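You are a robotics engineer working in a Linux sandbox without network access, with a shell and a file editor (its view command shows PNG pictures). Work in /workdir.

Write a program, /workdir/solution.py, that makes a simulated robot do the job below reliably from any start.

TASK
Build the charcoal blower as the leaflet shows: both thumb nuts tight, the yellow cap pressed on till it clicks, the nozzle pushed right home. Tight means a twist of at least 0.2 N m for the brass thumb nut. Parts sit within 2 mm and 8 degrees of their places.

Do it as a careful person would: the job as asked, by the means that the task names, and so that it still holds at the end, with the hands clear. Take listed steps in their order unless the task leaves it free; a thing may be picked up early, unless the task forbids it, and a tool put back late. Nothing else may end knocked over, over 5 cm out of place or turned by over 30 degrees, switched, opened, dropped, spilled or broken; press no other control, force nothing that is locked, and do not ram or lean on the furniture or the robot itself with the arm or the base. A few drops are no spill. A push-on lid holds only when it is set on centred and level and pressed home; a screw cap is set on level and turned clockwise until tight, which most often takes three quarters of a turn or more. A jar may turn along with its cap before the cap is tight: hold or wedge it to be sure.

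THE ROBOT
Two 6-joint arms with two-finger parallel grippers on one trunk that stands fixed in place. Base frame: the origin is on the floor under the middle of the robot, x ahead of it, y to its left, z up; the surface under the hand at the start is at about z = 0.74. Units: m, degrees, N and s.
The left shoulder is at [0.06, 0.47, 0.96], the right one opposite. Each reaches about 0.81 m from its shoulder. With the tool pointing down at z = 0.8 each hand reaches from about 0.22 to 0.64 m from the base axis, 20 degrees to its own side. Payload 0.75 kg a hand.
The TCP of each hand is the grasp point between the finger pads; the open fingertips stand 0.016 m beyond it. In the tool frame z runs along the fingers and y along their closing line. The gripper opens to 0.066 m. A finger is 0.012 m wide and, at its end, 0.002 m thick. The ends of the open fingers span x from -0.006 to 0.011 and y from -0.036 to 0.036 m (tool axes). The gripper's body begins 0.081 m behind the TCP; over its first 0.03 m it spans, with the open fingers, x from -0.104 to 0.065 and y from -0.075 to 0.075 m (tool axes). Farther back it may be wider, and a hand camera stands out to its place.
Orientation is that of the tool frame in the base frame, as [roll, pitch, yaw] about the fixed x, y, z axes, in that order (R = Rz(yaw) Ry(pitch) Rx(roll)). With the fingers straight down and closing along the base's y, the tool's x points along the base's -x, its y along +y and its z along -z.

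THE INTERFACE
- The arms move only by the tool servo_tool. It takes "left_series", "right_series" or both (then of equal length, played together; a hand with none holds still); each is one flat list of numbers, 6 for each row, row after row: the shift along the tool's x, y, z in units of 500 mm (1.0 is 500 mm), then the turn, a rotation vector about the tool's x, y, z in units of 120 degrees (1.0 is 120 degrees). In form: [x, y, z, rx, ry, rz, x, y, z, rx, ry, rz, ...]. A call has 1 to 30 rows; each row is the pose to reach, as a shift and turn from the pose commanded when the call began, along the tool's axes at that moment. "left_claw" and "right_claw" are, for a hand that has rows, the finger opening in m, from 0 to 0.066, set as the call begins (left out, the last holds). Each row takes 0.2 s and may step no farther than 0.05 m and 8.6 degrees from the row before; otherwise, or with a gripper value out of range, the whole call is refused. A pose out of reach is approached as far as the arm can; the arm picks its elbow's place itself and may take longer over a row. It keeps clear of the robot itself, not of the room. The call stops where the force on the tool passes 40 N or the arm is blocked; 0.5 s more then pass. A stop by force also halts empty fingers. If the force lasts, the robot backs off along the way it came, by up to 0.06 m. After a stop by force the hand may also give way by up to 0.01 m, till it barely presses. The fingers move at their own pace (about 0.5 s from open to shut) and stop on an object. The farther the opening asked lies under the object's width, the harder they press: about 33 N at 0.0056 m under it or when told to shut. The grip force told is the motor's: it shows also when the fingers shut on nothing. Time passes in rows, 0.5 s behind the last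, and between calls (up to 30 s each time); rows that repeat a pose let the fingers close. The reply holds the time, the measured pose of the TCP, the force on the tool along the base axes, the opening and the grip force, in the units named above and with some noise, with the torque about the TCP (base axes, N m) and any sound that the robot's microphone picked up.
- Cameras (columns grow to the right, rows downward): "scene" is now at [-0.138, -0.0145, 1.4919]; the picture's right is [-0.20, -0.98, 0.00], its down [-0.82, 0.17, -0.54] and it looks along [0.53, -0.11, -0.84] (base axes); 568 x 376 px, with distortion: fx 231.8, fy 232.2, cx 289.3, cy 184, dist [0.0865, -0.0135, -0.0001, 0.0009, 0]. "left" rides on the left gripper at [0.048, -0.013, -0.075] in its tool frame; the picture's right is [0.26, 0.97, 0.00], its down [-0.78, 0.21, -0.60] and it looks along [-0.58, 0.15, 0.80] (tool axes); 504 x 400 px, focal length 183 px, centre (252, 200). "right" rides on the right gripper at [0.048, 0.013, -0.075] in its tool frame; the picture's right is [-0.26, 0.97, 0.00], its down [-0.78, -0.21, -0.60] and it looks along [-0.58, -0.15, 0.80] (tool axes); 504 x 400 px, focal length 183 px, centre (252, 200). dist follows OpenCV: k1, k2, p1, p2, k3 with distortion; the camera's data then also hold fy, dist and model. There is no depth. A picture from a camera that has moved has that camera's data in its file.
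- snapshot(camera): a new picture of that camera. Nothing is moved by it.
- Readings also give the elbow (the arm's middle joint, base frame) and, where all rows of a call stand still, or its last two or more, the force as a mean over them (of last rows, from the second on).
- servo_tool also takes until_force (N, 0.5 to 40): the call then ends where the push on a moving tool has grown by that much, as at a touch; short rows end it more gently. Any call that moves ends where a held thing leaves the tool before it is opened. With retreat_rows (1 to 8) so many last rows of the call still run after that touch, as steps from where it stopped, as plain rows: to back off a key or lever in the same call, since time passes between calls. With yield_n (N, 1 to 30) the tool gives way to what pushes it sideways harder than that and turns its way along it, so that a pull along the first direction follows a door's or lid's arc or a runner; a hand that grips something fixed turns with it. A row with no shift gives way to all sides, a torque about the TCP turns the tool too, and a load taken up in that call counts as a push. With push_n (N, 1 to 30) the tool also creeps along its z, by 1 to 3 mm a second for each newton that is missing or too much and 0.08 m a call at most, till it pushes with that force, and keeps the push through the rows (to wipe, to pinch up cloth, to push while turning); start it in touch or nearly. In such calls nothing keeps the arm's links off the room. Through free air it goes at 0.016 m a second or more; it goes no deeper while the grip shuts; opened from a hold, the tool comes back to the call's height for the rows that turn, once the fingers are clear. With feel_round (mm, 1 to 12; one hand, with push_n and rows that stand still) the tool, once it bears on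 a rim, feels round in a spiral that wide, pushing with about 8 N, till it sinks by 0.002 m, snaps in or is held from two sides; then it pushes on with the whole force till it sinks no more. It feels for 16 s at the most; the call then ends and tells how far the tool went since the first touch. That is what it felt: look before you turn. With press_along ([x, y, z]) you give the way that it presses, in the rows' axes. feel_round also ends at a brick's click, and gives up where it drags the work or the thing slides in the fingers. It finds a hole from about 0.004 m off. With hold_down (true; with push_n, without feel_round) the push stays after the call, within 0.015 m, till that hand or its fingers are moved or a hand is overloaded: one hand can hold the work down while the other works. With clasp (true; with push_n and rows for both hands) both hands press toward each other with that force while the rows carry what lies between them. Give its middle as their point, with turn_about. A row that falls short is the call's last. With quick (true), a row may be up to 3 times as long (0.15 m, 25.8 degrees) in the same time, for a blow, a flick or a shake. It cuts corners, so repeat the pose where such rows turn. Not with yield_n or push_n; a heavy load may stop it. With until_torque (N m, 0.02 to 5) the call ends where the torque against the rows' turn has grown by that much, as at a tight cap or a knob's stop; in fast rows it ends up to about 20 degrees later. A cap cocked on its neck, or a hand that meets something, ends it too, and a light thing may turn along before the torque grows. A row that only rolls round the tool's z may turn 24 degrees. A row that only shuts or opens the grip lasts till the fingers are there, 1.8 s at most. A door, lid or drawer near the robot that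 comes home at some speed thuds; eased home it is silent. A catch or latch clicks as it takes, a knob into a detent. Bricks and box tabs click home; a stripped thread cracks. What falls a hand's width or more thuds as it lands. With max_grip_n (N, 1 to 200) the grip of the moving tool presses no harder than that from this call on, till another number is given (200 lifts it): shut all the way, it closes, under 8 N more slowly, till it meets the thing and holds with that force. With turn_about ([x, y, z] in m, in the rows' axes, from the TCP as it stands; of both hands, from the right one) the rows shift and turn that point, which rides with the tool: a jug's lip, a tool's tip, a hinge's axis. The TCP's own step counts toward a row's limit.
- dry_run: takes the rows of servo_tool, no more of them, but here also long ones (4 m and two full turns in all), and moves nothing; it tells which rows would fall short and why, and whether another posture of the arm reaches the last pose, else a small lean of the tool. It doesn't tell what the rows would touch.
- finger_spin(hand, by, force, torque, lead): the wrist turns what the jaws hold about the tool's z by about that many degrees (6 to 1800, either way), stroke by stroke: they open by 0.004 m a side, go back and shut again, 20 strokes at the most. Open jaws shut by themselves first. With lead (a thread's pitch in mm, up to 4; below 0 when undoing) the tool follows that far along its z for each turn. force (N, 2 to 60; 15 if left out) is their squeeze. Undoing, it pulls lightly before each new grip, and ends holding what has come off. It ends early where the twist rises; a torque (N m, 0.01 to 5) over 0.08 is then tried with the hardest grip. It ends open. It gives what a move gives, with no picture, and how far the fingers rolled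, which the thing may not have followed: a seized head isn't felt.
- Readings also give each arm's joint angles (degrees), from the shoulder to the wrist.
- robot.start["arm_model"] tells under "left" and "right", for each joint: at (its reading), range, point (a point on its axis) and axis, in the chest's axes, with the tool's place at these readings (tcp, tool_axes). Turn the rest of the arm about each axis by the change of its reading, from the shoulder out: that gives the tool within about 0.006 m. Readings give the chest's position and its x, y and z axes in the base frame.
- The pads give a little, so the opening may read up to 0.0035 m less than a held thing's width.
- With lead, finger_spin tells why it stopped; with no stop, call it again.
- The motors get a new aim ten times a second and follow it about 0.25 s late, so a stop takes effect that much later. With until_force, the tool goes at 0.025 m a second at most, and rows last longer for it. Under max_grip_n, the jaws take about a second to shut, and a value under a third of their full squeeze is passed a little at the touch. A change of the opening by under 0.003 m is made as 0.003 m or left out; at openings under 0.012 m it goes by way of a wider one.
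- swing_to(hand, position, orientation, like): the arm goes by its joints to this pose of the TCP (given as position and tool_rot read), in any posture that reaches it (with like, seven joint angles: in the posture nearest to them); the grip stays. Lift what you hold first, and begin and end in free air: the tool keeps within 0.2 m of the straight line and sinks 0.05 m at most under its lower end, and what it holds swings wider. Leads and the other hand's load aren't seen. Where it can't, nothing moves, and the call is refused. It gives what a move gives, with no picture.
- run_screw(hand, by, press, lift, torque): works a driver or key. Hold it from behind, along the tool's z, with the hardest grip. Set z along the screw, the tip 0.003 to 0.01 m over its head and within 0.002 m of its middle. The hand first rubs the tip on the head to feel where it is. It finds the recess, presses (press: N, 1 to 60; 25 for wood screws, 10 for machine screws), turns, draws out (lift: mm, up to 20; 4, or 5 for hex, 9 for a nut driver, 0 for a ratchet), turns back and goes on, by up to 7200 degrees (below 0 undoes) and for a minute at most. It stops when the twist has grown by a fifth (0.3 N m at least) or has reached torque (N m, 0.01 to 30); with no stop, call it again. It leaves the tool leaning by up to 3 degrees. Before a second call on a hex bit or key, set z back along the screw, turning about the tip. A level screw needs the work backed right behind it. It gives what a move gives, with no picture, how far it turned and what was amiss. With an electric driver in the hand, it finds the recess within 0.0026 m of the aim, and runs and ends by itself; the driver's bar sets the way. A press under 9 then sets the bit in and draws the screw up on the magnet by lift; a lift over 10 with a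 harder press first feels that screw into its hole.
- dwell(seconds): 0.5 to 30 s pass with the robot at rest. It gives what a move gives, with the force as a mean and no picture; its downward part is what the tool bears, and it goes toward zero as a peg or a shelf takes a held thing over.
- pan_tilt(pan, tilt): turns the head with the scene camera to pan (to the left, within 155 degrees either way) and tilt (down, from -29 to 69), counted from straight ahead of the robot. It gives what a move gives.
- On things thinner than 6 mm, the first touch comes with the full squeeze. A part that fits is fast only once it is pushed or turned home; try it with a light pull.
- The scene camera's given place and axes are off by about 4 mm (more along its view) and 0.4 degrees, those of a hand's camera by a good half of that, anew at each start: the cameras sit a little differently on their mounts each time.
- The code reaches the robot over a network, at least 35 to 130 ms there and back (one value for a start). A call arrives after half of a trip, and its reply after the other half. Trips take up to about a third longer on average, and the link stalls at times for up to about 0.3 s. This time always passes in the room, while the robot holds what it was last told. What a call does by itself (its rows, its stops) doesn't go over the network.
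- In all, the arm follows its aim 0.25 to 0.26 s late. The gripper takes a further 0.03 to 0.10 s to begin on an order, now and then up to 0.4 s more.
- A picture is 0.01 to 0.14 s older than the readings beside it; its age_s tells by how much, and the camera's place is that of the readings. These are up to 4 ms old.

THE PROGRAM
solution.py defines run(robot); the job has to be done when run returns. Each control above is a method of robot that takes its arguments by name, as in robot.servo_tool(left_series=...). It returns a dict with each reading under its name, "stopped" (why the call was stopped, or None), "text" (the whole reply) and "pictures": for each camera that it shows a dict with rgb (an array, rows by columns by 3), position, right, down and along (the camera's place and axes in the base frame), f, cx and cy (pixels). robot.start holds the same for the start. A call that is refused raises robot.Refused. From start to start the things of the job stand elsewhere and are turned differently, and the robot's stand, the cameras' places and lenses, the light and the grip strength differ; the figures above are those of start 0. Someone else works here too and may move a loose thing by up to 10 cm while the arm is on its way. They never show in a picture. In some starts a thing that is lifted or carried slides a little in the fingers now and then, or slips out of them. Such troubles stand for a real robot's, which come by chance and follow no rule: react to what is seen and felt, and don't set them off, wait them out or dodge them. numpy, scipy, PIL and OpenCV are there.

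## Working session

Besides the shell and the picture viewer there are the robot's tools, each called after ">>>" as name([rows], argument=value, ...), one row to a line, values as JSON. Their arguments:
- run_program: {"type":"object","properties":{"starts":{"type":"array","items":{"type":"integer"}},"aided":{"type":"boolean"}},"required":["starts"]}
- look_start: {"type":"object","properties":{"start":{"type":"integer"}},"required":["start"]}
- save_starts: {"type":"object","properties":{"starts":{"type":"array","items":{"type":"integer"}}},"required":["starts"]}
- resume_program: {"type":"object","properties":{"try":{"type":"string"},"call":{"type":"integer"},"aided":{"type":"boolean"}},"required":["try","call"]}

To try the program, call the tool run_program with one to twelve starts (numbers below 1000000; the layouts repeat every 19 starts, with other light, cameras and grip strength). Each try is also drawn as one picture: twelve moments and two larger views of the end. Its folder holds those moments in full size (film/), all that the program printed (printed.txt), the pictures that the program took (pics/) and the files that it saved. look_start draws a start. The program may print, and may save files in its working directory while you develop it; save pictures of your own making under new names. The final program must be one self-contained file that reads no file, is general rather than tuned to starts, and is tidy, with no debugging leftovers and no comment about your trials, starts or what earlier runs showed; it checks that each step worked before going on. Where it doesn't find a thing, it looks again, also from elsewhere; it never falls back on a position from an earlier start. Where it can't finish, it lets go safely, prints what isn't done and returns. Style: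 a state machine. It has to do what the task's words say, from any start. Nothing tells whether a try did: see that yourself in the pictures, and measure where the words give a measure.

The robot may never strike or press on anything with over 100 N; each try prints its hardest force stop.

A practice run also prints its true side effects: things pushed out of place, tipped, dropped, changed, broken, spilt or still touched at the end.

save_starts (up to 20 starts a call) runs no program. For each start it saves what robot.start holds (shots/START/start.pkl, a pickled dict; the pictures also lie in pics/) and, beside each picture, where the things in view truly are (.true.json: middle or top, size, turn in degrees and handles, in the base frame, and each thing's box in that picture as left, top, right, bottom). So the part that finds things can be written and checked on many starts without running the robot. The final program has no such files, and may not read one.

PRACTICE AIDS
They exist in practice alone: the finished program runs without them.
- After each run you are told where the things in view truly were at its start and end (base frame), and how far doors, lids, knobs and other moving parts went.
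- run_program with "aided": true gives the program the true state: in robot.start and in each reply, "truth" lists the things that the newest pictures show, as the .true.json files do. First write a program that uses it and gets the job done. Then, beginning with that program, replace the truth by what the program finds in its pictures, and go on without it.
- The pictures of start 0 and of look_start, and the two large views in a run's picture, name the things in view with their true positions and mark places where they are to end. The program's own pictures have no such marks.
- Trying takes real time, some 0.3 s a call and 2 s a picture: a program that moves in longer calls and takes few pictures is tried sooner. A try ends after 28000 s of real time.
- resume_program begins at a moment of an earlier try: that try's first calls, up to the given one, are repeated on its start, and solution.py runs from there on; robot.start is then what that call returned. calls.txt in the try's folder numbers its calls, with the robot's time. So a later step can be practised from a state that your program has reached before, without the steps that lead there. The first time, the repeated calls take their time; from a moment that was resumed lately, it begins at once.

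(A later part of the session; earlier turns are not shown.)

```bash
cd /workdir && cat src/00_head.py src/10_shape.py src/20_parts.py src/25_belief.py
```

```text
import contextlib
import functools
import itertools
import math
from typing import NamedTuple

import cv2
import numpy as np
from scipy.spatial import ConvexHull
from scipy.spatial.transform import Rotation

MM = 1e-3
UP = np.array([0.0, 0.0, 1.0])


class Setback(Exception):
    """Something didn't go as meant; the job frees its hand, takes stock and tries again."""


# ---------------------------------------------------------------- poses (4 x 4)

def pose(position=(0, 0, 0), rotation=None):
    result = np.eye(4)
    result[:3, 3] = position
    if rotation is not None:
        result[:3, :3] = rotation
    return result


def turn(axis, degrees):
    """Rotation matrix about 'x', 'y' or 'z'."""
    c, s = math.cos(math.radians(degrees)), math.sin(math.radians(degrees))
    i, j = {"x": (1, 2), "y": (2, 0), "z": (0, 1)}[axis]
    result = np.eye(3)
    result[i, i], result[i, j], result[j, i], result[j, j] = c, -s, s, c
    return result


def level(x, y, z, yaw=0.0):
    return pose((x, y, z), turn("z", yaw))


def inverse(t):
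    return pose(-t[:3, :3].T @ t[:3, 3], t[:3, :3].T)


def apply(t, points):
    return np.asarray(points, float) @ t[:3, :3].T + t[:3, 3]


def shifted(t, offset):
    return pose(t[:3, 3] + offset, t[:3, :3])


def rotvec(rotation):
    return Rotation.from_matrix(rotation).as_rotvec()


def rotation_of(vector):
    return Rotation.from_rotvec(vector).as_matrix()


def twist_between(a, b):
    """Shift and rotation vector that lead from a to b, in a's axes."""
    step = inverse(a) @ b
    return np.concatenate([step[:3, 3], rotvec(step[:3, :3])])


def moved_by(t, twist):
    return t @ pose(twist[:3], rotation_of(twist[3:]))


def yaw_of(t):
    return math.degrees(math.atan2(-t[0, 1], t[1, 1]))


def tilt_of(t):
    return math.degrees(math.acos(min(1.0, t[2, 2])))


def heading(vector):
    return math.degrees(math.atan2(vector[1], vector[0]))


def wrap(degrees, period=360.0):
    return (degrees + period / 2) % period - period / 2


def polar(radius, degrees):
    return radius * math.cos(math.radians(degrees)), radius * math.sin(math.radians(degrees))


def norm(vector):
    return float(np.linalg.norm(vector))


def first(entry):
    return entry[0]


def spread(shift_mm, turn_degrees):
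    """Standard deviations of a pose; each argument is one number or three."""
    return np.concatenate([np.ones(3) * shift_mm * MM, np.radians(np.ones(3) * turn_degrees)])


# ---------------------------------------------------------------- shapes

class Shape:
    """A part's edges and the solids that can hide edges. Built in mm, kept in m."""

    STEP = 1.5

    def __init__(self):
        self.points = np.zeros((0, 3))
        self.strokes = np.zeros((0, 3))
        self.posts = []
        self.tubes = []
        self.hulls = []
        self.corners = np.zeros((0, 3))

    def _add(self, points, strokes):
        self.points = np.vstack([self.points, points * MM])
        self.strokes = np.vstack([self.strokes, strokes * MM])
        return self

    def line(self, a, b):
        a, b = np.array(a, float), np.array(b, float)
        count = max(1, round(norm(b - a) / self.STEP))
        share = (np.arange(count)[:, None] + 0.5) / count
        return self._add(a + share * (b - a), np.tile((b - a) / count, (count, 1)))

    def path(self, corners, closed=False):
        for a, b in zip(corners, corners[1:] + corners[:1] if closed else corners[1:]):
            self.line(a, b)
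        return self

    def ring(self, x, y, z, radius):
        count = max(16, round(2 * math.pi * radius / self.STEP))
        angle = np.arange(count) * 2 * math.pi / count
        cos, sin, zero = np.cos(angle), np.sin(angle), np.zeros(count)
        return self._add(np.c_[x + radius * cos, y + radius * sin, z + zero],
                         np.c_[-sin, cos, zero] * 2 * math.pi * radius / count)

    def tube(self, x, y, radius, foot, top, bore=0.0, edges="top foot side bore"):
        """An upright cylinder; edges names those of its edges that show."""
        self.tubes.append(np.array([x, y, radius, foot, top, bore]) * MM)
        rim = [np.add((x, y), polar(radius, a)) for a in range(0, 360, 30)]
        self.corners = np.vstack([self.corners, np.array([(*p, z) for p in rim for z in (foot, top)]) * MM])
        if "top" in edges:
            self.ring(x, y, top, radius)
        if "foot" in edges:
            self.ring(x, y, foot, radius)
        if "side" in edges:
            self.posts.append(np.array([x, y, radius, foot, top]) * MM)
        if "bore" in edges and bore:
            self.ring(x, y, top, bore)
        return self

    def hull(self, corners):
        """A convex solid without edges of its own."""
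        corners = np.array(corners, float) * MM
        self.hulls.append(np.unique(ConvexHull(corners).equations.round(7), axis=0))
        self.corners = np.vstack([self.corners, corners])
        return self

    def loft(self, first, second):
        """A convex solid between two polygons, with all its edges."""
        self.path(first, closed=True).path(second, closed=True)
        for a, b in zip(first, second):
            self.line(a, b)
        return self.hull(first + second)

    def box(self, xs, ys, zs):
        plan = [(xs[0], ys[0]), (xs[1], ys[0]), (xs[1], ys[1]), (xs[0], ys[1])]
        return self.loft([(*p, zs[0]) for p in plan], [(*p, zs[1]) for p in plan])

    def gear(self, teeth, root, tip, foot, top, root_width, tip_width, bore=0.0, phase=0.0, foot_shows=False):
        """A spur gear with a tooth at the angle phase."""
        outline = []
        for k in range(teeth):
            axes = turn("z", phase + 360 * k / teeth)
            for radius, side in ((root, -root_width), (tip, -tip_width), (tip, tip_width), (root, root_width)):
                outline.append(tuple(axes @ (radius, side / 2, top)))
        self.path(outline, closed=True)
        if foot_shows:
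            self.path([(x, y, foot) for x, y, _ in outline], closed=True)
        return self.tube(0, 0, (root + tip) / 2, foot, top, bore, edges="bore")

    def edges(self, eye):
        """All edge points and their strokes, with the outlines that cylinders show to the eye."""
        points, strokes = [self.points], [self.strokes]
        for x, y, radius, foot, top in self.posts:
            distance = math.hypot(eye[0] - x, eye[1] - y)
            count = max(1, round((top - foot) / MM / self.STEP))
            heights = foot + (np.arange(count) + 0.5) * (top - foot) / count
            swing = math.acos(min(1.0, radius / max(distance, 1e-9)))
            for side in (-swing, swing):
                angle = math.atan2(eye[1] - y, eye[0] - x) + side
                foot_point = x + radius * math.cos(angle), y + radius * math.sin(angle)
                points.append(np.c_[np.tile(foot_point, (count, 1)), heights])
                strokes.append(np.tile((0, 0, (top - foot) / count * (swing > 0)), (count, 1)))
        return np.vstack(points), np.vstack(strokes)

    def surface(self):
        """Points on the shape, some millimetres apart: its edges, and walls let down from its cylinders."""
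        walls = [(*(np.add((x, y), polar(radius, a))), z) for x, y, radius, foot, top, _ in self.tubes
                 for a in np.linspace(0, 360, 6 + round(radius / MM), endpoint=False)
                 for z in np.linspace(foot, top, 2 + round((top - foot) / MM / 8))]
        return np.vstack([self.points[::2], np.reshape(walls, (-1, 3))])

    def distance(self, points):
        """At least how far the points keep from the shape's convex solids."""
        return min((points @ planes[:, :3].T + planes[:, 3]).max(1).min(initial=1.0) for planes in self.hulls)

    def hides(self, points, eye, swell=-0.15 * MM):
        """Which of the points a solid, grown by swell, hides from the eye."""
        ray = eye - points
        hidden = np.zeros(len(points), bool)
        flat = np.maximum((ray[:, :2] ** 2).sum(1), 1e-12)
        rise = np.where(np.abs(ray[:, 2]) < 1e-9, 1e-9, ray[:, 2])
        for x, y, radius, foot, top, bore in self.tubes:
            offset = points[:, :2] - (x, y)
            middle = -(offset * ray[:, :2]).sum(1) / flat
            miss = (offset ** 2).sum(1) / flat - middle ** 2
            half = np.sqrt(np.maximum((radius + swell) ** 2 / flat - miss, 0))
            low, high = (foot - swell - points[:, 2]) / rise, (top + swell - points[:, 2]) / rise
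            enter = np.maximum(np.maximum(np.minimum(low, high), middle - half), 0)
            leave = np.minimum(np.minimum(np.maximum(low, high), middle + half), 1)
            hit = enter < leave
            if bore:
                half = np.sqrt(np.maximum((bore - swell) ** 2 / flat - miss, 0))
                hit &= (enter < middle - half) | (leave > middle + half)
            hidden |= hit
        for planes in self.hulls:
            height = points @ planes[:, :3].T + planes[:, 3] - swell
            rate = ray @ planes[:, :3].T
            rate = np.where(np.abs(rate) < 1e-12, 1e-12, rate)
            crossing = -height / rate
            enter = np.where(rate < 0, crossing, 0).max(1).clip(0)
            leave = np.where(rate > 0, crossing, 1).min(1).clip(None, 1)
            hidden |= enter < leave
        return hidden


# ---------------------------------------------------------------- the kit
# Each part's frame has its origin in the middle of its underside, z up. The case's x points
# from its pin to its foot, and its outlet lies along -y.

STUDS = (polar(72, 145.1), polar(72, -59.15))
SHORT_AXLE, TALL_AXLE = polar(34.15, 89.9), polar(35.5, 23.35)


def add_pin(shape, x, y, radius, foot, top):
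    shape.tube(x, y, radius, foot, top - 1, edges="side").ring(x, y, top, radius - 0.9)


def case_shape():
    shape = Shape().tube(0, 0, 60, 0, 39.6, bore=55).tube(0, 0, 55, 0, 4.8, edges="top")
    add_pin(shape, 0, 0, 3.5, 4.8, 59.5)
    for x, y in STUDS:
        shape.tube(x, y, 12.95, 0, 39.8).tube(x, y, 2.9, 39.8, 55.9, edges="top side")
    shape.box((78.6, 85.9), (-51.5, 51.5), (0, 38.5))
    neck = [(55.5, -22), (78.6, -22), (78.6, 22), (55.5, 22)]
    outlet = [(-57, -20), (-57, -84.8), (-23.3, -84.8), (-23.3, -52)]
    shape.path([(*p, 32.2) for p in neck]).hull([(*p, z) for p in neck for z in (0, 32.2)])
    shape.path([(*p, 0) for p in outlet]).path([(*p, 39) for p in outlet])
    for p in outlet[1:3]:
        shape.line((*p, 0), (*p, 39))
    shape.hull([(*p, z) for p in outlet for z in (0, 39)])
    return shape.box((-55.1, -25), (-110.1, -84.8), (4.5, 34.5))


def plate_shape():
    shape = Shape().tube(0, 0, 60, 0, 3, bore=17, edges="top bore")
    for x, y in STUDS:
        shape.tube(x, y, 12.8, 0, 3.4, bore=3.3, edges="top bore")
    for (x, y), collar, top in ((SHORT_AXLE, 6, 27.7), (TALL_AXLE, 18.1, 49.6)):
        shape.tube(x, y, 7, 3, collar, edges="top side")
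        add_pin(shape, x, y, 3.95, collar, top)
    return shape


def fan_shape():
    shape = Shape().tube(0, 0, 50, 0, 3).tube(0, 0, 8.1, 3, 30, edges="side")
    for k in range(10):
        plan = [turn("z", 36 * k)[:2, :2] @ p for p in ((10.5, -0.93), (49.7, -0.93), (49.7, 0.93), (10.5, 0.93))]
        shape.loft([(*p, 3) for p in plan], [(*p, 22.3) for p in plan])
    return shape.gear(10, 7.6, 11.8, 30, 42.4, 3.4, 1.55, bore=3.6)


def cream_shape():
    shape = Shape().gear(24, 21.7, 25.85, 0, 8.8, 3.47, 1.49, phase=7.5, foot_shows=True)
    return shape.gear(10, 7.6, 11.75, 8.8, 20.8, 3.4, 1.5, bore=4.03, phase=22.3)


def red_shape():
    shape = Shape().gear(28, 25.8, 30, 0, 8.7, 3.47, 1.37, phase=0.4, foot_shows=True)
    return shape.box((-8.1, 8.1), (-8.1, 8.1), (8.7, 20.8)).ring(0, 0, 20.8, 4.04)


def crank_shape():
    shape = Shape().tube(0, 0, 15.9, 0, 8.9, bore=8.3, edges="top foot side")
    shape.path([(-8.3, -8.3, 8.9), (8.3, -8.3, 8.9), (8.3, 8.3, 8.9), (-8.3, 8.3, 8.9)], closed=True)
    shape.box((12, 55.2), (-7.9, 7.9), (0, 4.75)).tube(55.2, 0, 7.9, 0, 4.75, edges="foot")
    return shape.tube(55.2, 0, 9, 8, 38, edges="side").tube(55.2, 0, 6.5, 38, 42.5, edges="top")


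def nozzle_shape():
    socket, waist, mouth = ([(x, -w, low), (x, w, low), (x, w, high), (x, -w, high)] for x, w, low, high in
                            ((0, 17.5, 0, 35.2), (51.8, 17.5, 0, 35.2), (88, 22.2, 11.7, 25.5)))
    return Shape().loft(socket, waist).loft(waist, mouth)


def nut_shape():
    return Shape().tube(0, 0, 12.7, 5.7, 15, bore=3.3).tube(0, 0, 6.5, 0, 5.7, edges="foot").ring(0, 0, 0, 3.4)


def cap_shape():
    return Shape().tube(0, 0, 11.1, 0, 12.8).tube(0, 0, 7, 12.8, 15, edges="").ring(0, 0, 0, 4.9)


def bush_shape():
    return Shape().tube(0, 0, 8, 0, 9.3, bore=3.73)


def add_finger(shape, side, gap):
    """One finger in tool axes; side is +1 or -1."""
    def mirrored(*points):
        return [(x, side * (y + gap / 2), z) for x, y, z in points]

    heel, toe, back = (-0.33, -0.18, 14.6), (8.96, -0.18, 14.6), (-24.74, 6.67, -52)
    brow, crest = (8.96, 3.4, 14.6), (16.08, 18.07, -20)
    shape.path(mirrored(back, heel, toe)).path(mirrored(brow, crest))
    shape.path(mirrored((8.23, 4.2, -28), (11.53, 5.95, -45)))
    shape.hull(mirrored(heel, toe, back, brow, crest, (20, 27, -41), (17, 5.5, -41), (-26, 7.5, -60), (-26, 30, -60)))
    knuckle = [(17, -41), (25, -49), (27.5, -55), (25, -62), (25, -90), (-20, -90), (-20, -60)]
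    return shape.hull(mirrored(*[(x, y, z) for x, z in knuckle for y in (6, 32)]))


def fingers_shape(gap):
    return add_finger(add_finger(Shape(), 1, gap / MM), -1, gap / MM)


@functools.lru_cache(maxsize=None)
def hand_shape(gap):
    return fingers_shape(gap).hull([(x, y, z) for x in (-104, 65) for y in (-75, 75) for z in (-81, -180)])


# Colours as log(red / green) and log(blue / green), counted from those of the table's wood.
TINTS = {"wood": (0, 0), "grey": (-0.13, 0.23), "blue": (-0.5, 0.65), "red": (0.62, 0.2),
         "yellow": (0.08, -0.58), "bronze": (0.27, -0.2)}


class Kind(NamedTuple):
    """A kind of part: its colours (the main one first), the turn after which it looks the same, the share of its
    outline that has to lie on a picture's edges, and the tilts at which it can come to lie after a fall."""
    name: str
    make_shape: object
    tints: tuple
    period: int
    bar: float = 0.65
    tipped: tuple = ()


NUT = Kind("nut", nut_shape, ("yellow", "bronze"), 0, tipped=(42, 90, 180))
KIT = (Kind("case", case_shape, ("blue",), 360, 0.6),
       Kind("plate", plate_shape, ("grey",), 360),
       Kind("fan", fan_shape, ("grey", "yellow"), 36, 0.53),
       Kind("nozzle", nozzle_shape, ("grey",), 360),
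       Kind("crank", crank_shape, ("grey", "bronze", "red"), 360),
       Kind("red gear", red_shape, ("red",), 90, 0.5, (180,)),
       Kind("cream gear", cream_shape, ("grey",), 180, 0.6, (180,)),
       NUT, NUT,
       Kind("cap", cap_shape, ("yellow",), 0, tipped=(90, 180)),
       Kind("bush", bush_shape, ("bronze", "red"), 0, tipped=(90,)))

# ---------------------------------------------------------------- what is known of where things are

def carry_twist(t):
    """Matrix that expresses a twist of the frame t as one of the frame that t is given in."""
    rotation, result = t[:3, :3], np.zeros((6, 6))
    result[:3, :3] = result[3:, 3:] = rotation
    result[:3, 3:] = np.cross(t[:3, 3], rotation.T).T
    return result


class Node:
    """Something with an uncertain pose, given in its parent's frame (or the room's)."""

    def __init__(self, local=np.eye(4), parent=None):
        self.local, self.parent = local, parent

    @property
    def world(self):
        return self.local if self.parent is None else self.parent.world @ self.local

    def chain(self):
        return [self] + (self.parent.chain() if self.parent else [])

    def rates(self):
        return np.eye(6)

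    def nudge(self, step):
        self.local = moved_by(self.local, step)


class Belief:
    """A Kalman filter over the poses of all nodes."""

    def __init__(self):
        self.slots = {}
        self.cov = np.zeros((0, 0))

    def reset(self, node, sigma):
        """Forget how well the node's pose is known, and start again from these deviations."""
        if node not in self.slots:
            self.slots[node] = slice(len(self.cov), len(self.cov) + len(sigma))
            self.cov = np.pad(self.cov, (0, len(sigma)))
        self.loosen(node, sigma, keep=0.0)
        return node

    def loosen(self, node, sigma, keep=1.0, axes=None):
        """Add doubt to the node's pose, along its own axes or those of a frame given in them."""
        slot, root = self.slots[node], np.diag(sigma) if axes is None else carry_twist(axes) * sigma
        self.cov[slot] *= keep
        self.cov[:, slot] *= keep
        self.cov[slot, slot] += root @ root.T

    def jog(self, node, sigma, keep=1.0):
        """Add doubt to the node's pose along the room's axes."""
        self.loosen(node, sigma, keep, pose(rotation=node.world[:3, :3].T))

    def rates(self, node, base):
        """How the node's pose in the frame of base (or the room) twists with the state."""
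        rows, into = np.zeros((6, len(self.cov))), inverse(node.world)
        for sign, links in ((1, node.chain()), (-1, base.chain() if base else [])):
            for link in links:
                if link in self.slots:
                    rows[:, self.slots[link]] += sign * carry_twist(into @ link.world) @ link.rates()
        return rows

    def doubt(self, node, base):
        rows = self.rates(node, base)
        return rows @ self.cov @ rows.T

    def attach(self, node, parent):
        """Let the node move with another parent from now on."""
        change = np.eye(len(self.cov))
        change[self.slots[node]] = self.rates(node, parent)
        self.cov = change @ self.cov @ change.T
        node.local = node.world if parent is None else inverse(parent.world) @ node.world
        node.parent = parent

    def update(self, node, base, step, before, after):
        """Take in a fit that twisted the node's pose by step and shrank its covariance."""
        gain = self.cov @ self.rates(node, base).T @ np.linalg.inv(before)
        self.cov = self.cov - gain @ (before - after) @ gain.T
        self.cov = (self.cov + self.cov.T) / 2
        for link, slot in self.slots.items():
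            link.nudge(gain[slot] @ step)
```

```bash
cd /workdir && cat src/30_fit.py src/40_arm.py
```

```text
# ---------------------------------------------------------------- fitting shapes to pictures

class View:
    """A picture of a hand's camera. Poses and points here are in the camera's frame."""

    def __init__(self, picture):
        self.rgb = np.asarray(picture["rgb"])
        self.focal = float(picture["f"])
        self.centre = np.array([picture["cx"], picture["cy"]]) - 0.5
        self.size = np.array(self.rgb.shape[1::-1])
        self.tones = cv2.GaussianBlur(255 * (self.rgb.astype(np.float32) / 255) ** 0.8, (0, 0), 0.6)
        logs = np.log(cv2.GaussianBlur(self.rgb.astype(np.float32), (0, 0), 0.8) + 6)
        self.colours = np.dstack([logs[..., 0] - logs[..., 1], logs[..., 2] - logs[..., 1], logs[..., 1]])
        self.maps = {}

    def project(self, points):
        return self.centre + self.focal * points[..., :2] / np.maximum(points[..., 2:], 1e-3)

    def rays(self, pixels):
        flat = (np.asarray(pixels, float) - self.centre) / self.focal
        return np.concatenate([flat, np.ones(flat.shape[:-1] + (1,))], -1)

    def sample(self, pixels):
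        pixels = pixels.astype(np.float32)
        return cv2.remap(self.tones, pixels[..., 0], pixels[..., 1], cv2.INTER_CUBIC, borderMode=cv2.BORDER_REPLICATE)

    def edge_maps(self, blur):
        """For eight directions, how strong an edge across that direction each pixel has near it."""
        if not self.maps:
            dx, dy = (cv2.Sobel(self.tones, cv2.CV_32F, *order, scale=1 / 8) for order in ((1, 0), (0, 1)))
            across = [np.linalg.norm(cv2.addWeighted(dx, cos, dy, sin, 0), axis=2)
                      for cos, sin in (polar(1, 22.5 * k) for k in range(8))]
            clear = [np.maximum(across[k] - 1.5 * across[k - 4], 0) ** 2 for k in range(8)]
            self.maps[0] = [c / (c + 8.0 ** 2) for c in clear]
        if blur not in self.maps:
            self.maps[blur] = np.array([cv2.GaussianBlur(m, (0, 0), blur) for m in self.maps[0]])
        return self.maps[blur]


def unhidden(points, screens):
    """Which points lie behind none of the screens: (shape, pose, margin)."""
    free = np.ones(len(points), bool)
    for shape, place, margin in screens:
        into = inverse(place)
        free[free] = ~shape.hides(apply(into, points[free]), into[:3, 3], margin)
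    return free


class Outline:
    """The edge points that a shape at some pose shows in a view."""

    def __init__(self, view, shape, place, screens):
        self.view = view
        points, strokes = shape.edges(inverse(place)[:3, 3])
        ends = [view.project(apply(place, points + s * strokes)) for s in (-0.5, 0.5)]
        along, pixels = ends[1] - ends[0], (ends[0] + ends[1]) / 2
        length = np.linalg.norm(along, axis=1)
        keep = (pixels > 3).all(1) & (pixels < view.size - 4).all(1) & (length > 0.2)
        keep[keep] = unhidden(apply(place, points[keep]), [(shape, place, -0.15 * MM)] + screens)
        self.points, self.pixels, self.length = points[keep], pixels[keep], np.minimum(length[keep], 4.0)
        self.along = along[keep] / length[keep, None]
        self.normal = self.along[:, ::-1] * (1, -1)
        self.bins = np.round(np.degrees(np.arctan2(self.normal[:, 1], self.normal[:, 0])) / 22.5).astype(int) % 8
        self.place, self.extent = place, float(self.length.sum())

    def search(self, reach):
        """Find the picture's edge across each point, within reach pixels."""
        if not len(self.pixels):
            self.found, self.weight, self.offset, self.contrast = self.pixels, self.length, self.length, self.length
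            return self
        steps = np.arange(-math.ceil(reach + 1.5), math.ceil(reach + 1.5) + 0.1, 0.5)
        line = self.pixels[:, None] + steps[:, None] * self.normal[:, None]
        sides = [self.view.sample(line + s * self.along[:, None]) for s in (-1.0, 0.0, 1.0)]
        profile = sum(sides) / 3
        across = np.linalg.norm(profile[:, 2:] - profile[:, :-2], axis=2)
        lengthwise = np.linalg.norm(sides[2] - sides[0], axis=2)[:, 2:-2] / 2
        before, here, after = across[:, :-2], across[:, 1:-1], across[:, 2:]
        strength = np.maximum(here - 0.7 * lengthwise, 0)
        merit = np.sqrt(strength) * np.exp(-0.5 * (steps[2:-2] / (0.7 * reach)) ** 2)
        merit *= (here >= before) & (here > after) & (np.abs(steps[2:-2]) <= reach)
        pick = np.arange(len(merit)), merit.argmax(1)
        bend = np.minimum(before[pick] - 2 * here[pick] + after[pick], -1e-6)
        self.offset = steps[2:-2][pick[1]] + np.clip(0.25 * (before[pick] - after[pick]) / bend, -0.5, 0.5)
        self.contrast = strength[pick] * (merit[pick] > 0)
        self.found = self.pixels + self.offset[:, None] * self.normal
        self.weight = self.length / 3 * self.contrast ** 2 / (self.contrast ** 2 + 12.0 ** 2)
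        return self

    def misses(self, place):
        """How far the points lie from their edges at this pose, and how that changes with its twist."""
        seen = apply(place, self.points)
        slope = np.c_[self.normal, -(self.normal * seen[:, :2]).sum(1) / seen[:, 2]]
        slope = (slope * self.view.focal / seen[:, 2:]) @ place[:3, :3]
        return ((self.view.project(seen) - self.found) * self.normal).sum(1), np.c_[slope, np.cross(self.points, slope)]

    def support(self):
        """The share of the outline that lies on an edge of the picture."""
        agree = np.exp(-0.5 * (self.offset / 0.7) ** 2) * np.clip(self.contrast / 10, 0, 1)
        return float(agree @ self.length / (self.extent + 10))

    def best_shift(self, blur, reach):
        """The shift in the picture that lays the outline best on edges, with its score."""
        width, maps = 2 * reach + 1, self.view.edge_maps(blur)
        some = slice(None, None, 1 + len(self.pixels) // 300)
        bins, length = self.bins[some], self.length[some]
        spots = np.round(self.pixels[some]).astype(int)[:, :, None] + np.arange(-reach, reach + 1)
        columns, rows = spots[:, 0].clip(0, self.view.size[0] - 1), spots[:, 1].clip(0, self.view.size[1] - 1)
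        total = np.zeros((width, width))
        for k, strength in enumerate(maps):
            these = bins == k
            total += np.tensordot(length[these], strength[rows[these, :, None], columns[these, None, :]], 1)
        row, column = np.unravel_index(total.argmax(), total.shape)
        return total.max() / (length.sum() + 10), np.array([column, row], float) - reach

    def likely_poses(self, doubt):
        """Up to three distinct poses within the doubt that lay the outline well on edges, drawn ever more finely."""
        some = slice(None, None, 1 + len(self.pixels) // 200)
        points, bins, length = self.points[some], self.bins[some], self.length[some]
        root, dice = np.linalg.cholesky(doubt), np.random.default_rng(0)

        def pixels_at(draws):
            twists = draws @ root.T
            moved = points @ rotation_of(twists[:, 3:]).transpose(0, 2, 1) + twists[:, None, :3]
            return self.view.project(apply(self.place, moved))

        scatter = math.sqrt(((pixels_at(np.eye(6)) - self.pixels[some]) ** 2).mean((1, 2)).sum())
        if scatter < 1:
            return []
        draws, width = 1.3 * dice.standard_normal((int(np.clip(150 * scatter, 300, 2000)), 6)), 1.0
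        for stage in range(4):
            pixels = pixels_at(draws)
            spots = np.round(pixels).astype(int).clip(0, self.view.size - 1)
            maps = self.view.edge_maps(int(np.clip(round(scatter * width / 3), 1, 4)))
            scores = maps[bins, spots[..., 1], spots[..., 0]] @ length * np.exp(-0.006 * (draws ** 2).sum(1))
            order, width = np.argsort(-scores), width * 0.4
            if stage < 3:
                kept = draws[order[:30 >> stage]]
                draws = np.vstack([kept, np.repeat(kept, 15 << stage, 0)])
                draws[len(kept):] += width * dice.standard_normal((len(draws) - len(kept), 6))
        chosen = []
        for k in order[:150]:
            if len(chosen) < 3 and all(np.abs(pixels[k] - pixels[other]).mean() > 1.5 for other in chosen):
                chosen.append(k)
        return [moved_by(self.place, root @ draws[k]) for k in chosen]


class Match:
    """A shape's pose, fitted to a view's edges from a first guess, and drawn toward what was expected."""

    def __init__(self, view, shape, screens, guess, expected, doubt, reaches):
        self.place, self.prior, stiffness = guess, doubt, np.linalg.inv(doubt)
        for reach in reaches:
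            outline = Outline(view, shape, self.place, screens).search(reach)
            for width in (0.8, 0.5, 0.3):
                misses, rows = outline.misses(self.place)
                weight = outline.weight / (1 + (misses / (width * reach)) ** 2) ** 2 / (0.5 * reach) ** 2
                self.doubt = np.linalg.inv(stiffness + rows.T @ (rows * weight[:, None]))
                pull = stiffness @ twist_between(self.place, expected) - rows.T @ (misses * weight)
                self.place = moved_by(self.place, self.doubt @ pull)
        self.outline = Outline(view, shape, self.place, screens).search(1.5)
        self.support = self.outline.support()
        self.evidence = (self.support - 0.5) * self.outline.extent
        self.step = twist_between(expected, self.place)
        self.surprise = math.sqrt(self.step @ stiffness @ self.step)


def silhouette(view, shape, place, screens):
    """A mask of the pixels where the shape shows."""
    corners = view.project(apply(place, shape.corners))
    low, high = (np.clip(p, 0, view.size - 1).astype(int) for p in (corners.min(0), corners.max(0) + 1))
    pixels = np.mgrid[low[0]:high[0], low[1]:high[1]].reshape(2, -1).T
    rays, depth = view.rays(pixels), apply(place, shape.corners)[:, 2]
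    keep = ~unhidden(rays * depth.max(), [(shape, place, 0.0)])
    keep[keep] = unhidden(rays[keep] * depth.min(), screens)
    mask = np.zeros(view.rgb.shape[:2], np.uint8)
    mask[pixels[keep, 1], pixels[keep, 0]] = 1
    return mask

# ---------------------------------------------------------------- the arms

SHOULDERS = {"left": np.array([0.06, 0.47, 0.96]), "right": np.array([0.06, -0.47, 0.96])}
UPPER_ARM, FOREARM, HAND = np.array([0.06, 0.0, 0.3]), 0.3, 0.2
SAFE_STRETCH = 0.6035
WRIST_TO_TOOL = turn("y", 90)
JOINT_RANGE = np.array([(-170, 170), (-100, 70), (23, 170), (-150, 150), (8, 123), (-170, 170)])
JOINT_STIFFNESS = np.array([43, 265, 227, 10, 37, 10.4])
OPEN = 0.066
PAD, FINGERTIPS = np.array([4.0, 0.0, 12.0]) * MM, np.array([4.3, 0.0, 14.6]) * MM


def pose_at(side, q):
    """The tool's pose for waist, shoulder, elbow, forearm roll, wrist pitch and wrist roll."""
    upper = turn("z", q[0]) @ turn("y", q[1])
    fore = upper @ turn("y", q[2] - 90)
    rotation = fore @ turn("x", q[3]) @ turn("y", q[4]) @ turn("x", q[5]) @ WRIST_TO_TOOL
    return pose(SHOULDERS[side] + upper @ UPPER_ARM + FOREARM * fore[:, 0] + HAND * rotation[:, 2], rotation)


def joints_at(side, tool, longest=norm(UPPER_ARM) + FOREARM):
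    """The joint angles for a pose; one that is too far gives the arm stretched to its longest."""
    wrist = tool[:3, 3] - HAND * tool[:3, 2] - SHOULDERS[side]
    upper, span = norm(UPPER_ARM), min(norm(wrist), longest)
    crook = math.degrees(math.atan2(UPPER_ARM[0], UPPER_ARM[2]))
    bend, lift = (math.degrees(math.acos(np.clip(c, -1, 1))) for c in (
        (span ** 2 - upper ** 2 - FOREARM ** 2) / (2 * upper * FOREARM),
        (span ** 2 + upper ** 2 - FOREARM ** 2) / (2 * upper * span)))
    waist, elbow = heading(wrist), bend + crook
    shoulder = math.degrees(math.atan2(norm(wrist[:2]), wrist[2])) - lift - crook
    own = (turn("z", waist) @ turn("y", shoulder + elbow - 90)).T @ tool[:3, :3]
    roll, pitch = heading((-own[2, 2], own[1, 2])), math.degrees(math.acos(np.clip(own[0, 2], -1, 1)))
    closing = (turn("x", roll) @ turn("y", pitch)).T @ own[:, 1]
    return np.array([waist, shoulder, elbow, roll, pitch, heading(closing[1:])])


def joint_rates(side, q):
    """The tool's twist for one degree of each joint, as columns."""
    here = pose_at(side, q)
    return np.array([twist_between(here, pose_at(side, q + 0.01 * step)) for step in np.eye(6)]).T * 100


def pointing_down(bearing, lean=0.0, spin=0.0):
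    """Tool axes with the fingers down, leaning out along the bearing, and spun about themselves."""
    return turn("z", bearing) @ turn("y", 180 - lean) @ turn("z", spin)


class Linkage(Node):
    """The tool's pose by the motors' readings, with the joints' zeros and the shoulder's place unknown."""

    SIGMA = np.array([1.2, 0.7, 0.7, 3.5, 2.5, 3.5, 5 * MM, 5 * MM, 3 * MM])

    def __init__(self, side):
        super().__init__()
        self.side, self.errors, self.q = side, np.zeros(9), np.zeros(6)

    def nudge(self, step):
        self.errors = self.errors + step
        self.local = self.pose_at(self.q)

    def rates(self):
        return np.c_[joint_rates(self.side, self.q + self.errors[:6]), np.r_[self.local[:3, :3].T, np.zeros((3, 3))]]

    def pose_at(self, q):
        return shifted(pose_at(self.side, q + self.errors[:6]), self.errors[6:])

    def joints_at(self, tool):
        return joints_at(self.side, shifted(tool, -self.errors[6:]), SAFE_STRETCH) - self.errors[:6]


def within_reach(q, margin=0.0):
    return bool(((q > JOINT_RANGE[:, 0] + margin) & (q < JOINT_RANGE[:, 1] - margin)).all())


def sweep(side, first, last, share):
    """The pose part of the way from first to last, on an arc round the shoulder."""
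    ends = []
    for tool in (first, last):
        offset = tool[:3, 3] - SHOULDERS[side]
        axes = pointing_down(heading(offset)).T @ tool[:3, :3]
        axis = np.cross(UP, axes[:, 2])
        lean = axis / max(norm(axis), 1e-12) * math.asin(min(1.0, norm(axis)))
        ends.append(np.r_[heading(offset), norm(offset[:2]), offset[2], yaw_of(rotation_of(-lean) @ axes), lean])
    bearing, radius, height, spin, *lean = ends[0] + share * (ends[1] - ends[0])
    return pose(SHOULDERS[side] + (*polar(radius, bearing), height),
                pointing_down(bearing) @ rotation_of(lean) @ turn("z", spin))


class Arm:
    """One arm. It learns how far each joint trails its command, and where the tool truly is."""

    UNMODELLED = spread(1.2, 0.3)
    ROW_UNITS = np.repeat([0.5, math.radians(120)], 3)
    USUAL_SAG = np.array([0.0, 1.1, 0.35, 0.0, 0.15, 0.0])

    def __init__(self, rig, side, belief):
        self.rig, self.side, self.belief = rig, side, belief
        self.shoulder, self.held = SHOULDERS[side], None
        self.sag, self.slack = self.USUAL_SAG, np.array([0.27, 0.6, 0.3, 0.08, 0.05, 0.15])
        self.linkage = belief.reset(Linkage(side), Linkage.SIGMA)
        self.tool = belief.reset(Node(parent=self.linkage), self.UNMODELLED)
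        self.take(rig.robot.start)
        self.command = pose_at(side, self.q)
        picture = rig.robot.start["pictures"][side]
        axes = Rotation.from_matrix(np.array([picture[k] for k in ("right", "down", "along")]).T).as_matrix()
        mount = inverse(self.command) @ pose(picture["position"], axes)
        self.camera = belief.reset(Node(mount, self.tool), spread(2.2, 0.2))

    @property
    def q(self):
        return self.linkage.q

    @property
    def pose(self):
        return self.tool.world

    def take(self, reply):
        """Note a reply's readings. What was seen of the tool's true pose fades as the arm moves."""
        self.gap, self.force = reply[self.side + "_finger_gap"], np.array(reply[self.side + "_ft_force"])
        self.twist = reply[self.side + "_moment"][2]
        axes = Rotation.from_euler("xyz", reply[self.side + "_tool_rot"], degrees=True).as_matrix()
        q = joints_at(self.side, pose(reply[self.side + "_position"], axes))
        keep = math.exp(-norm(q - self.q) / 80)
        self.linkage.q, self.linkage.local = q, self.linkage.pose_at(q)
        self.tool.local = moved_by(np.eye(4), keep * twist_between(np.eye(4), self.tool.local))
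        self.belief.loosen(self.tool, self.UNMODELLED * math.sqrt(1 - keep ** 2), keep)

    def joints_for(self, target):
        return self.linkage.joints_at(target @ inverse(self.tool.local))

    def aim(self, q, way=0.0):
        """The command that brings the joints to q when they come this way (signs)."""
        return pose_at(self.side, q - self.sag + self.slack * way)

    def learn(self, way):
        surprise = np.clip(joints_at(self.side, self.command) - self.q - (self.slack * way - self.sag), -1, 1)
        self.sag = np.clip(self.sag - 0.55 * surprise * np.abs(way), self.USUAL_SAG - 1.3, self.USUAL_SAG + 1.3)
        self.slack = np.clip(self.slack + 0.15 * surprise * way, 0.02, 1.0)

    def swing(self, command):
        angles = Rotation.from_matrix(command[:3, :3]).as_euler("xyz", degrees=True)
        self.rig.call("swing_to", hand=self.side, position=command[:3, 3].tolist(), orientation=angles.tolist())
        self.command = command

    def anchor(self):
        """Rows count from the last command. Give it outright, for the place where the arm is."""
        self.command = self.aim(self.q)
        with contextlib.suppress(Setback):
            self.swing(self.command)

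    def play(self, commands, claw=None, **options):
        """Play these commands, one for each row; tells whether they ended at a torque that was asked for."""
        self.rig.moved = self
        if claw is not None:
            options[self.side + "_claw"] = float(np.clip(claw, 0, OPEN))
        for first in range(0, len(commands), 30):
            batch = commands[first:first + 30]
            rows = np.array([twist_between(self.command, command) for command in batch]) / self.ROW_UNITS
            reply = self.rig.call("servo_tool", **{self.side + "_series": rows.ravel().tolist()}, **options)
            self.command = pose_at(self.side, self.q) if reply["stopped"] else batch[-1]
            if self.held and self.gap < self.held.least:
                raise Setback(f"the {self.held.part.name} has slipped in the fingers")
            if reply["stopped"] and "until_torque" in options:
                return True
            if reply["stopped"]:
                raise Setback(f"the {self.side} arm was {reply['stopped']}")
            if "out of reach" in reply["text"]:
                self.anchor()
                if norm(twist_between(self.command, commands[-1])[:3]) > 0.02:
                    raise Setback(f"the {self.side} arm can't get there")
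        return False

    def go(self, *targets, pace=0.04, **options):
        """Move through the targets, by at most pace in a row."""
        here, q, way, commands = self.pose, self.q, np.zeros(6), [self.command]
        for target in targets:
            step = twist_between(here, target)
            count = math.ceil(max(norm(step[:3]) / pace, norm(step[3:]) / (3 * pace), 1))
            for k in range(1, count + 1):
                following = self.joints_for(sweep(self.side, here, target, k / count))
                way, q = np.clip(way + (following - q) / 0.25, -1, 1), following
                commands += short_steps(commands[-1], self.aim(q, way))
            here = target
        self.play(commands[1:] + commands[-1:], **options)
        self.learn(way)

    def settle(self, target, point=np.zeros(3), within=0.5 * MM, tries=10):
        """Bring a point of the tool to its place at the target, last by the joints that stick least."""
        readiness = np.array([0.3, 0.25, 0.12, 1.0, 1.0, 1.0])
        into = carry_twist(pose(-point)) / spread(np.array([0.2, 0.2, 0.5]), np.array([0.6, 0.6, 0.3]))[:, None]
        for _ in range(tries):
            miss = into @ twist_between(self.pose, target)
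            if norm(miss[:3]) * 0.2 * MM < within and norm(miss[3:]) < 2:
                return True
            rates = into @ joint_rates(self.side, self.q)
            ease = readiness * max(1.0, 0.2 * norm(miss[:3]), 0.6 * norm(miss[3:])) ** 2
            step = np.linalg.solve(rates.T @ rates + np.diag(ease ** -2 / 4), rates.T @ miss)
            way = np.clip(step / 0.06, -1, 1)
            command = self.aim(self.q + step * min(1.0, 3 / norm(step)), way)
            self.play(short_steps(self.command, command) + [command])
            self.learn(way)
        return False

    def lean_on(self, target, most=0.03):
        """Add to the command what the loaded joints still lack of the target."""
        step = self.joints_for(target) - self.q
        step *= min(1.0, most / norm((joint_rates(self.side, self.q) @ step)[:3]))
        command = pose_at(self.side, joints_at(self.side, self.command) + step)
        self.play(short_steps(self.command, command, 0.008) + [command])

    def push(self, target, point, force):
        """Aim for the target, and as far beyond it as the soft joints need to give this force at a point."""
        speeds = (carry_twist(pose(-point)) @ joint_rates(self.side, self.q))[:3]
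        twists = (self.pose[:3, :3].T @ force) @ speeds * math.degrees(1)
        give = np.degrees(twists / JOINT_STIFFNESS)
        command = self.aim(self.joints_for(target) + give, np.clip(give / self.slack, -1, 1))
        self.play(short_steps(self.command, command, 0.012) + [command] * 2)

    @contextlib.contextmanager
    def in_touch(self):
        """Keep what a load does to the joints apart from their own sag, and end with the arm relaxed."""
        free = self.sag, self.slack
        try:
            yield
        finally:
            self.sag, self.slack = free
            self.play(short_steps(self.command, self.aim(self.q), 0.015))

    def roll(self, degrees, pace=22.0, **options):
        """Turn the wrist alone, clockwise as seen from behind the hand."""
        count = math.ceil(max(abs(degrees) / pace, 1))
        return self.play([self.command @ level(0, 0, 0, degrees * k / count) for k in range(1, count + 1)], **options)

    def grip(self, opening):
        self.play([self.command] * 3, claw=opening)


def short_steps(first, last, pace=0.048):
    """Poses up to last, in steps that a row may take."""
    step = twist_between(first, last)
    count = math.ceil(max(norm(step[:3]) / pace, norm(step[3:]) / 0.145, 1))
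    return [moved_by(first, step * k / count) for k in range(1, count + 1)]


class Rig:
    """The robot's controls, with both arms kept up to date."""

    def __init__(self, robot, belief):
        self.robot, self.heard = robot, ""
        self.arms = [Arm(self, side, belief) for side in SHOULDERS]
        self.moved = self.arms[0]

    def call(self, control, **arguments):
        try:
            reply = getattr(self.robot, control)(**arguments)
        except self.robot.Refused as refusal:
            raise Setback(f"{control} was refused: {refusal}") from None
        self.heard += str(reply.get("heard", ""))
        for arm in self.arms:
            if arm.side + "_position" in reply:
                arm.take(reply)
        return reply

    def other(self, arm):
        return self.arms[1 - self.arms.index(arm)]
```

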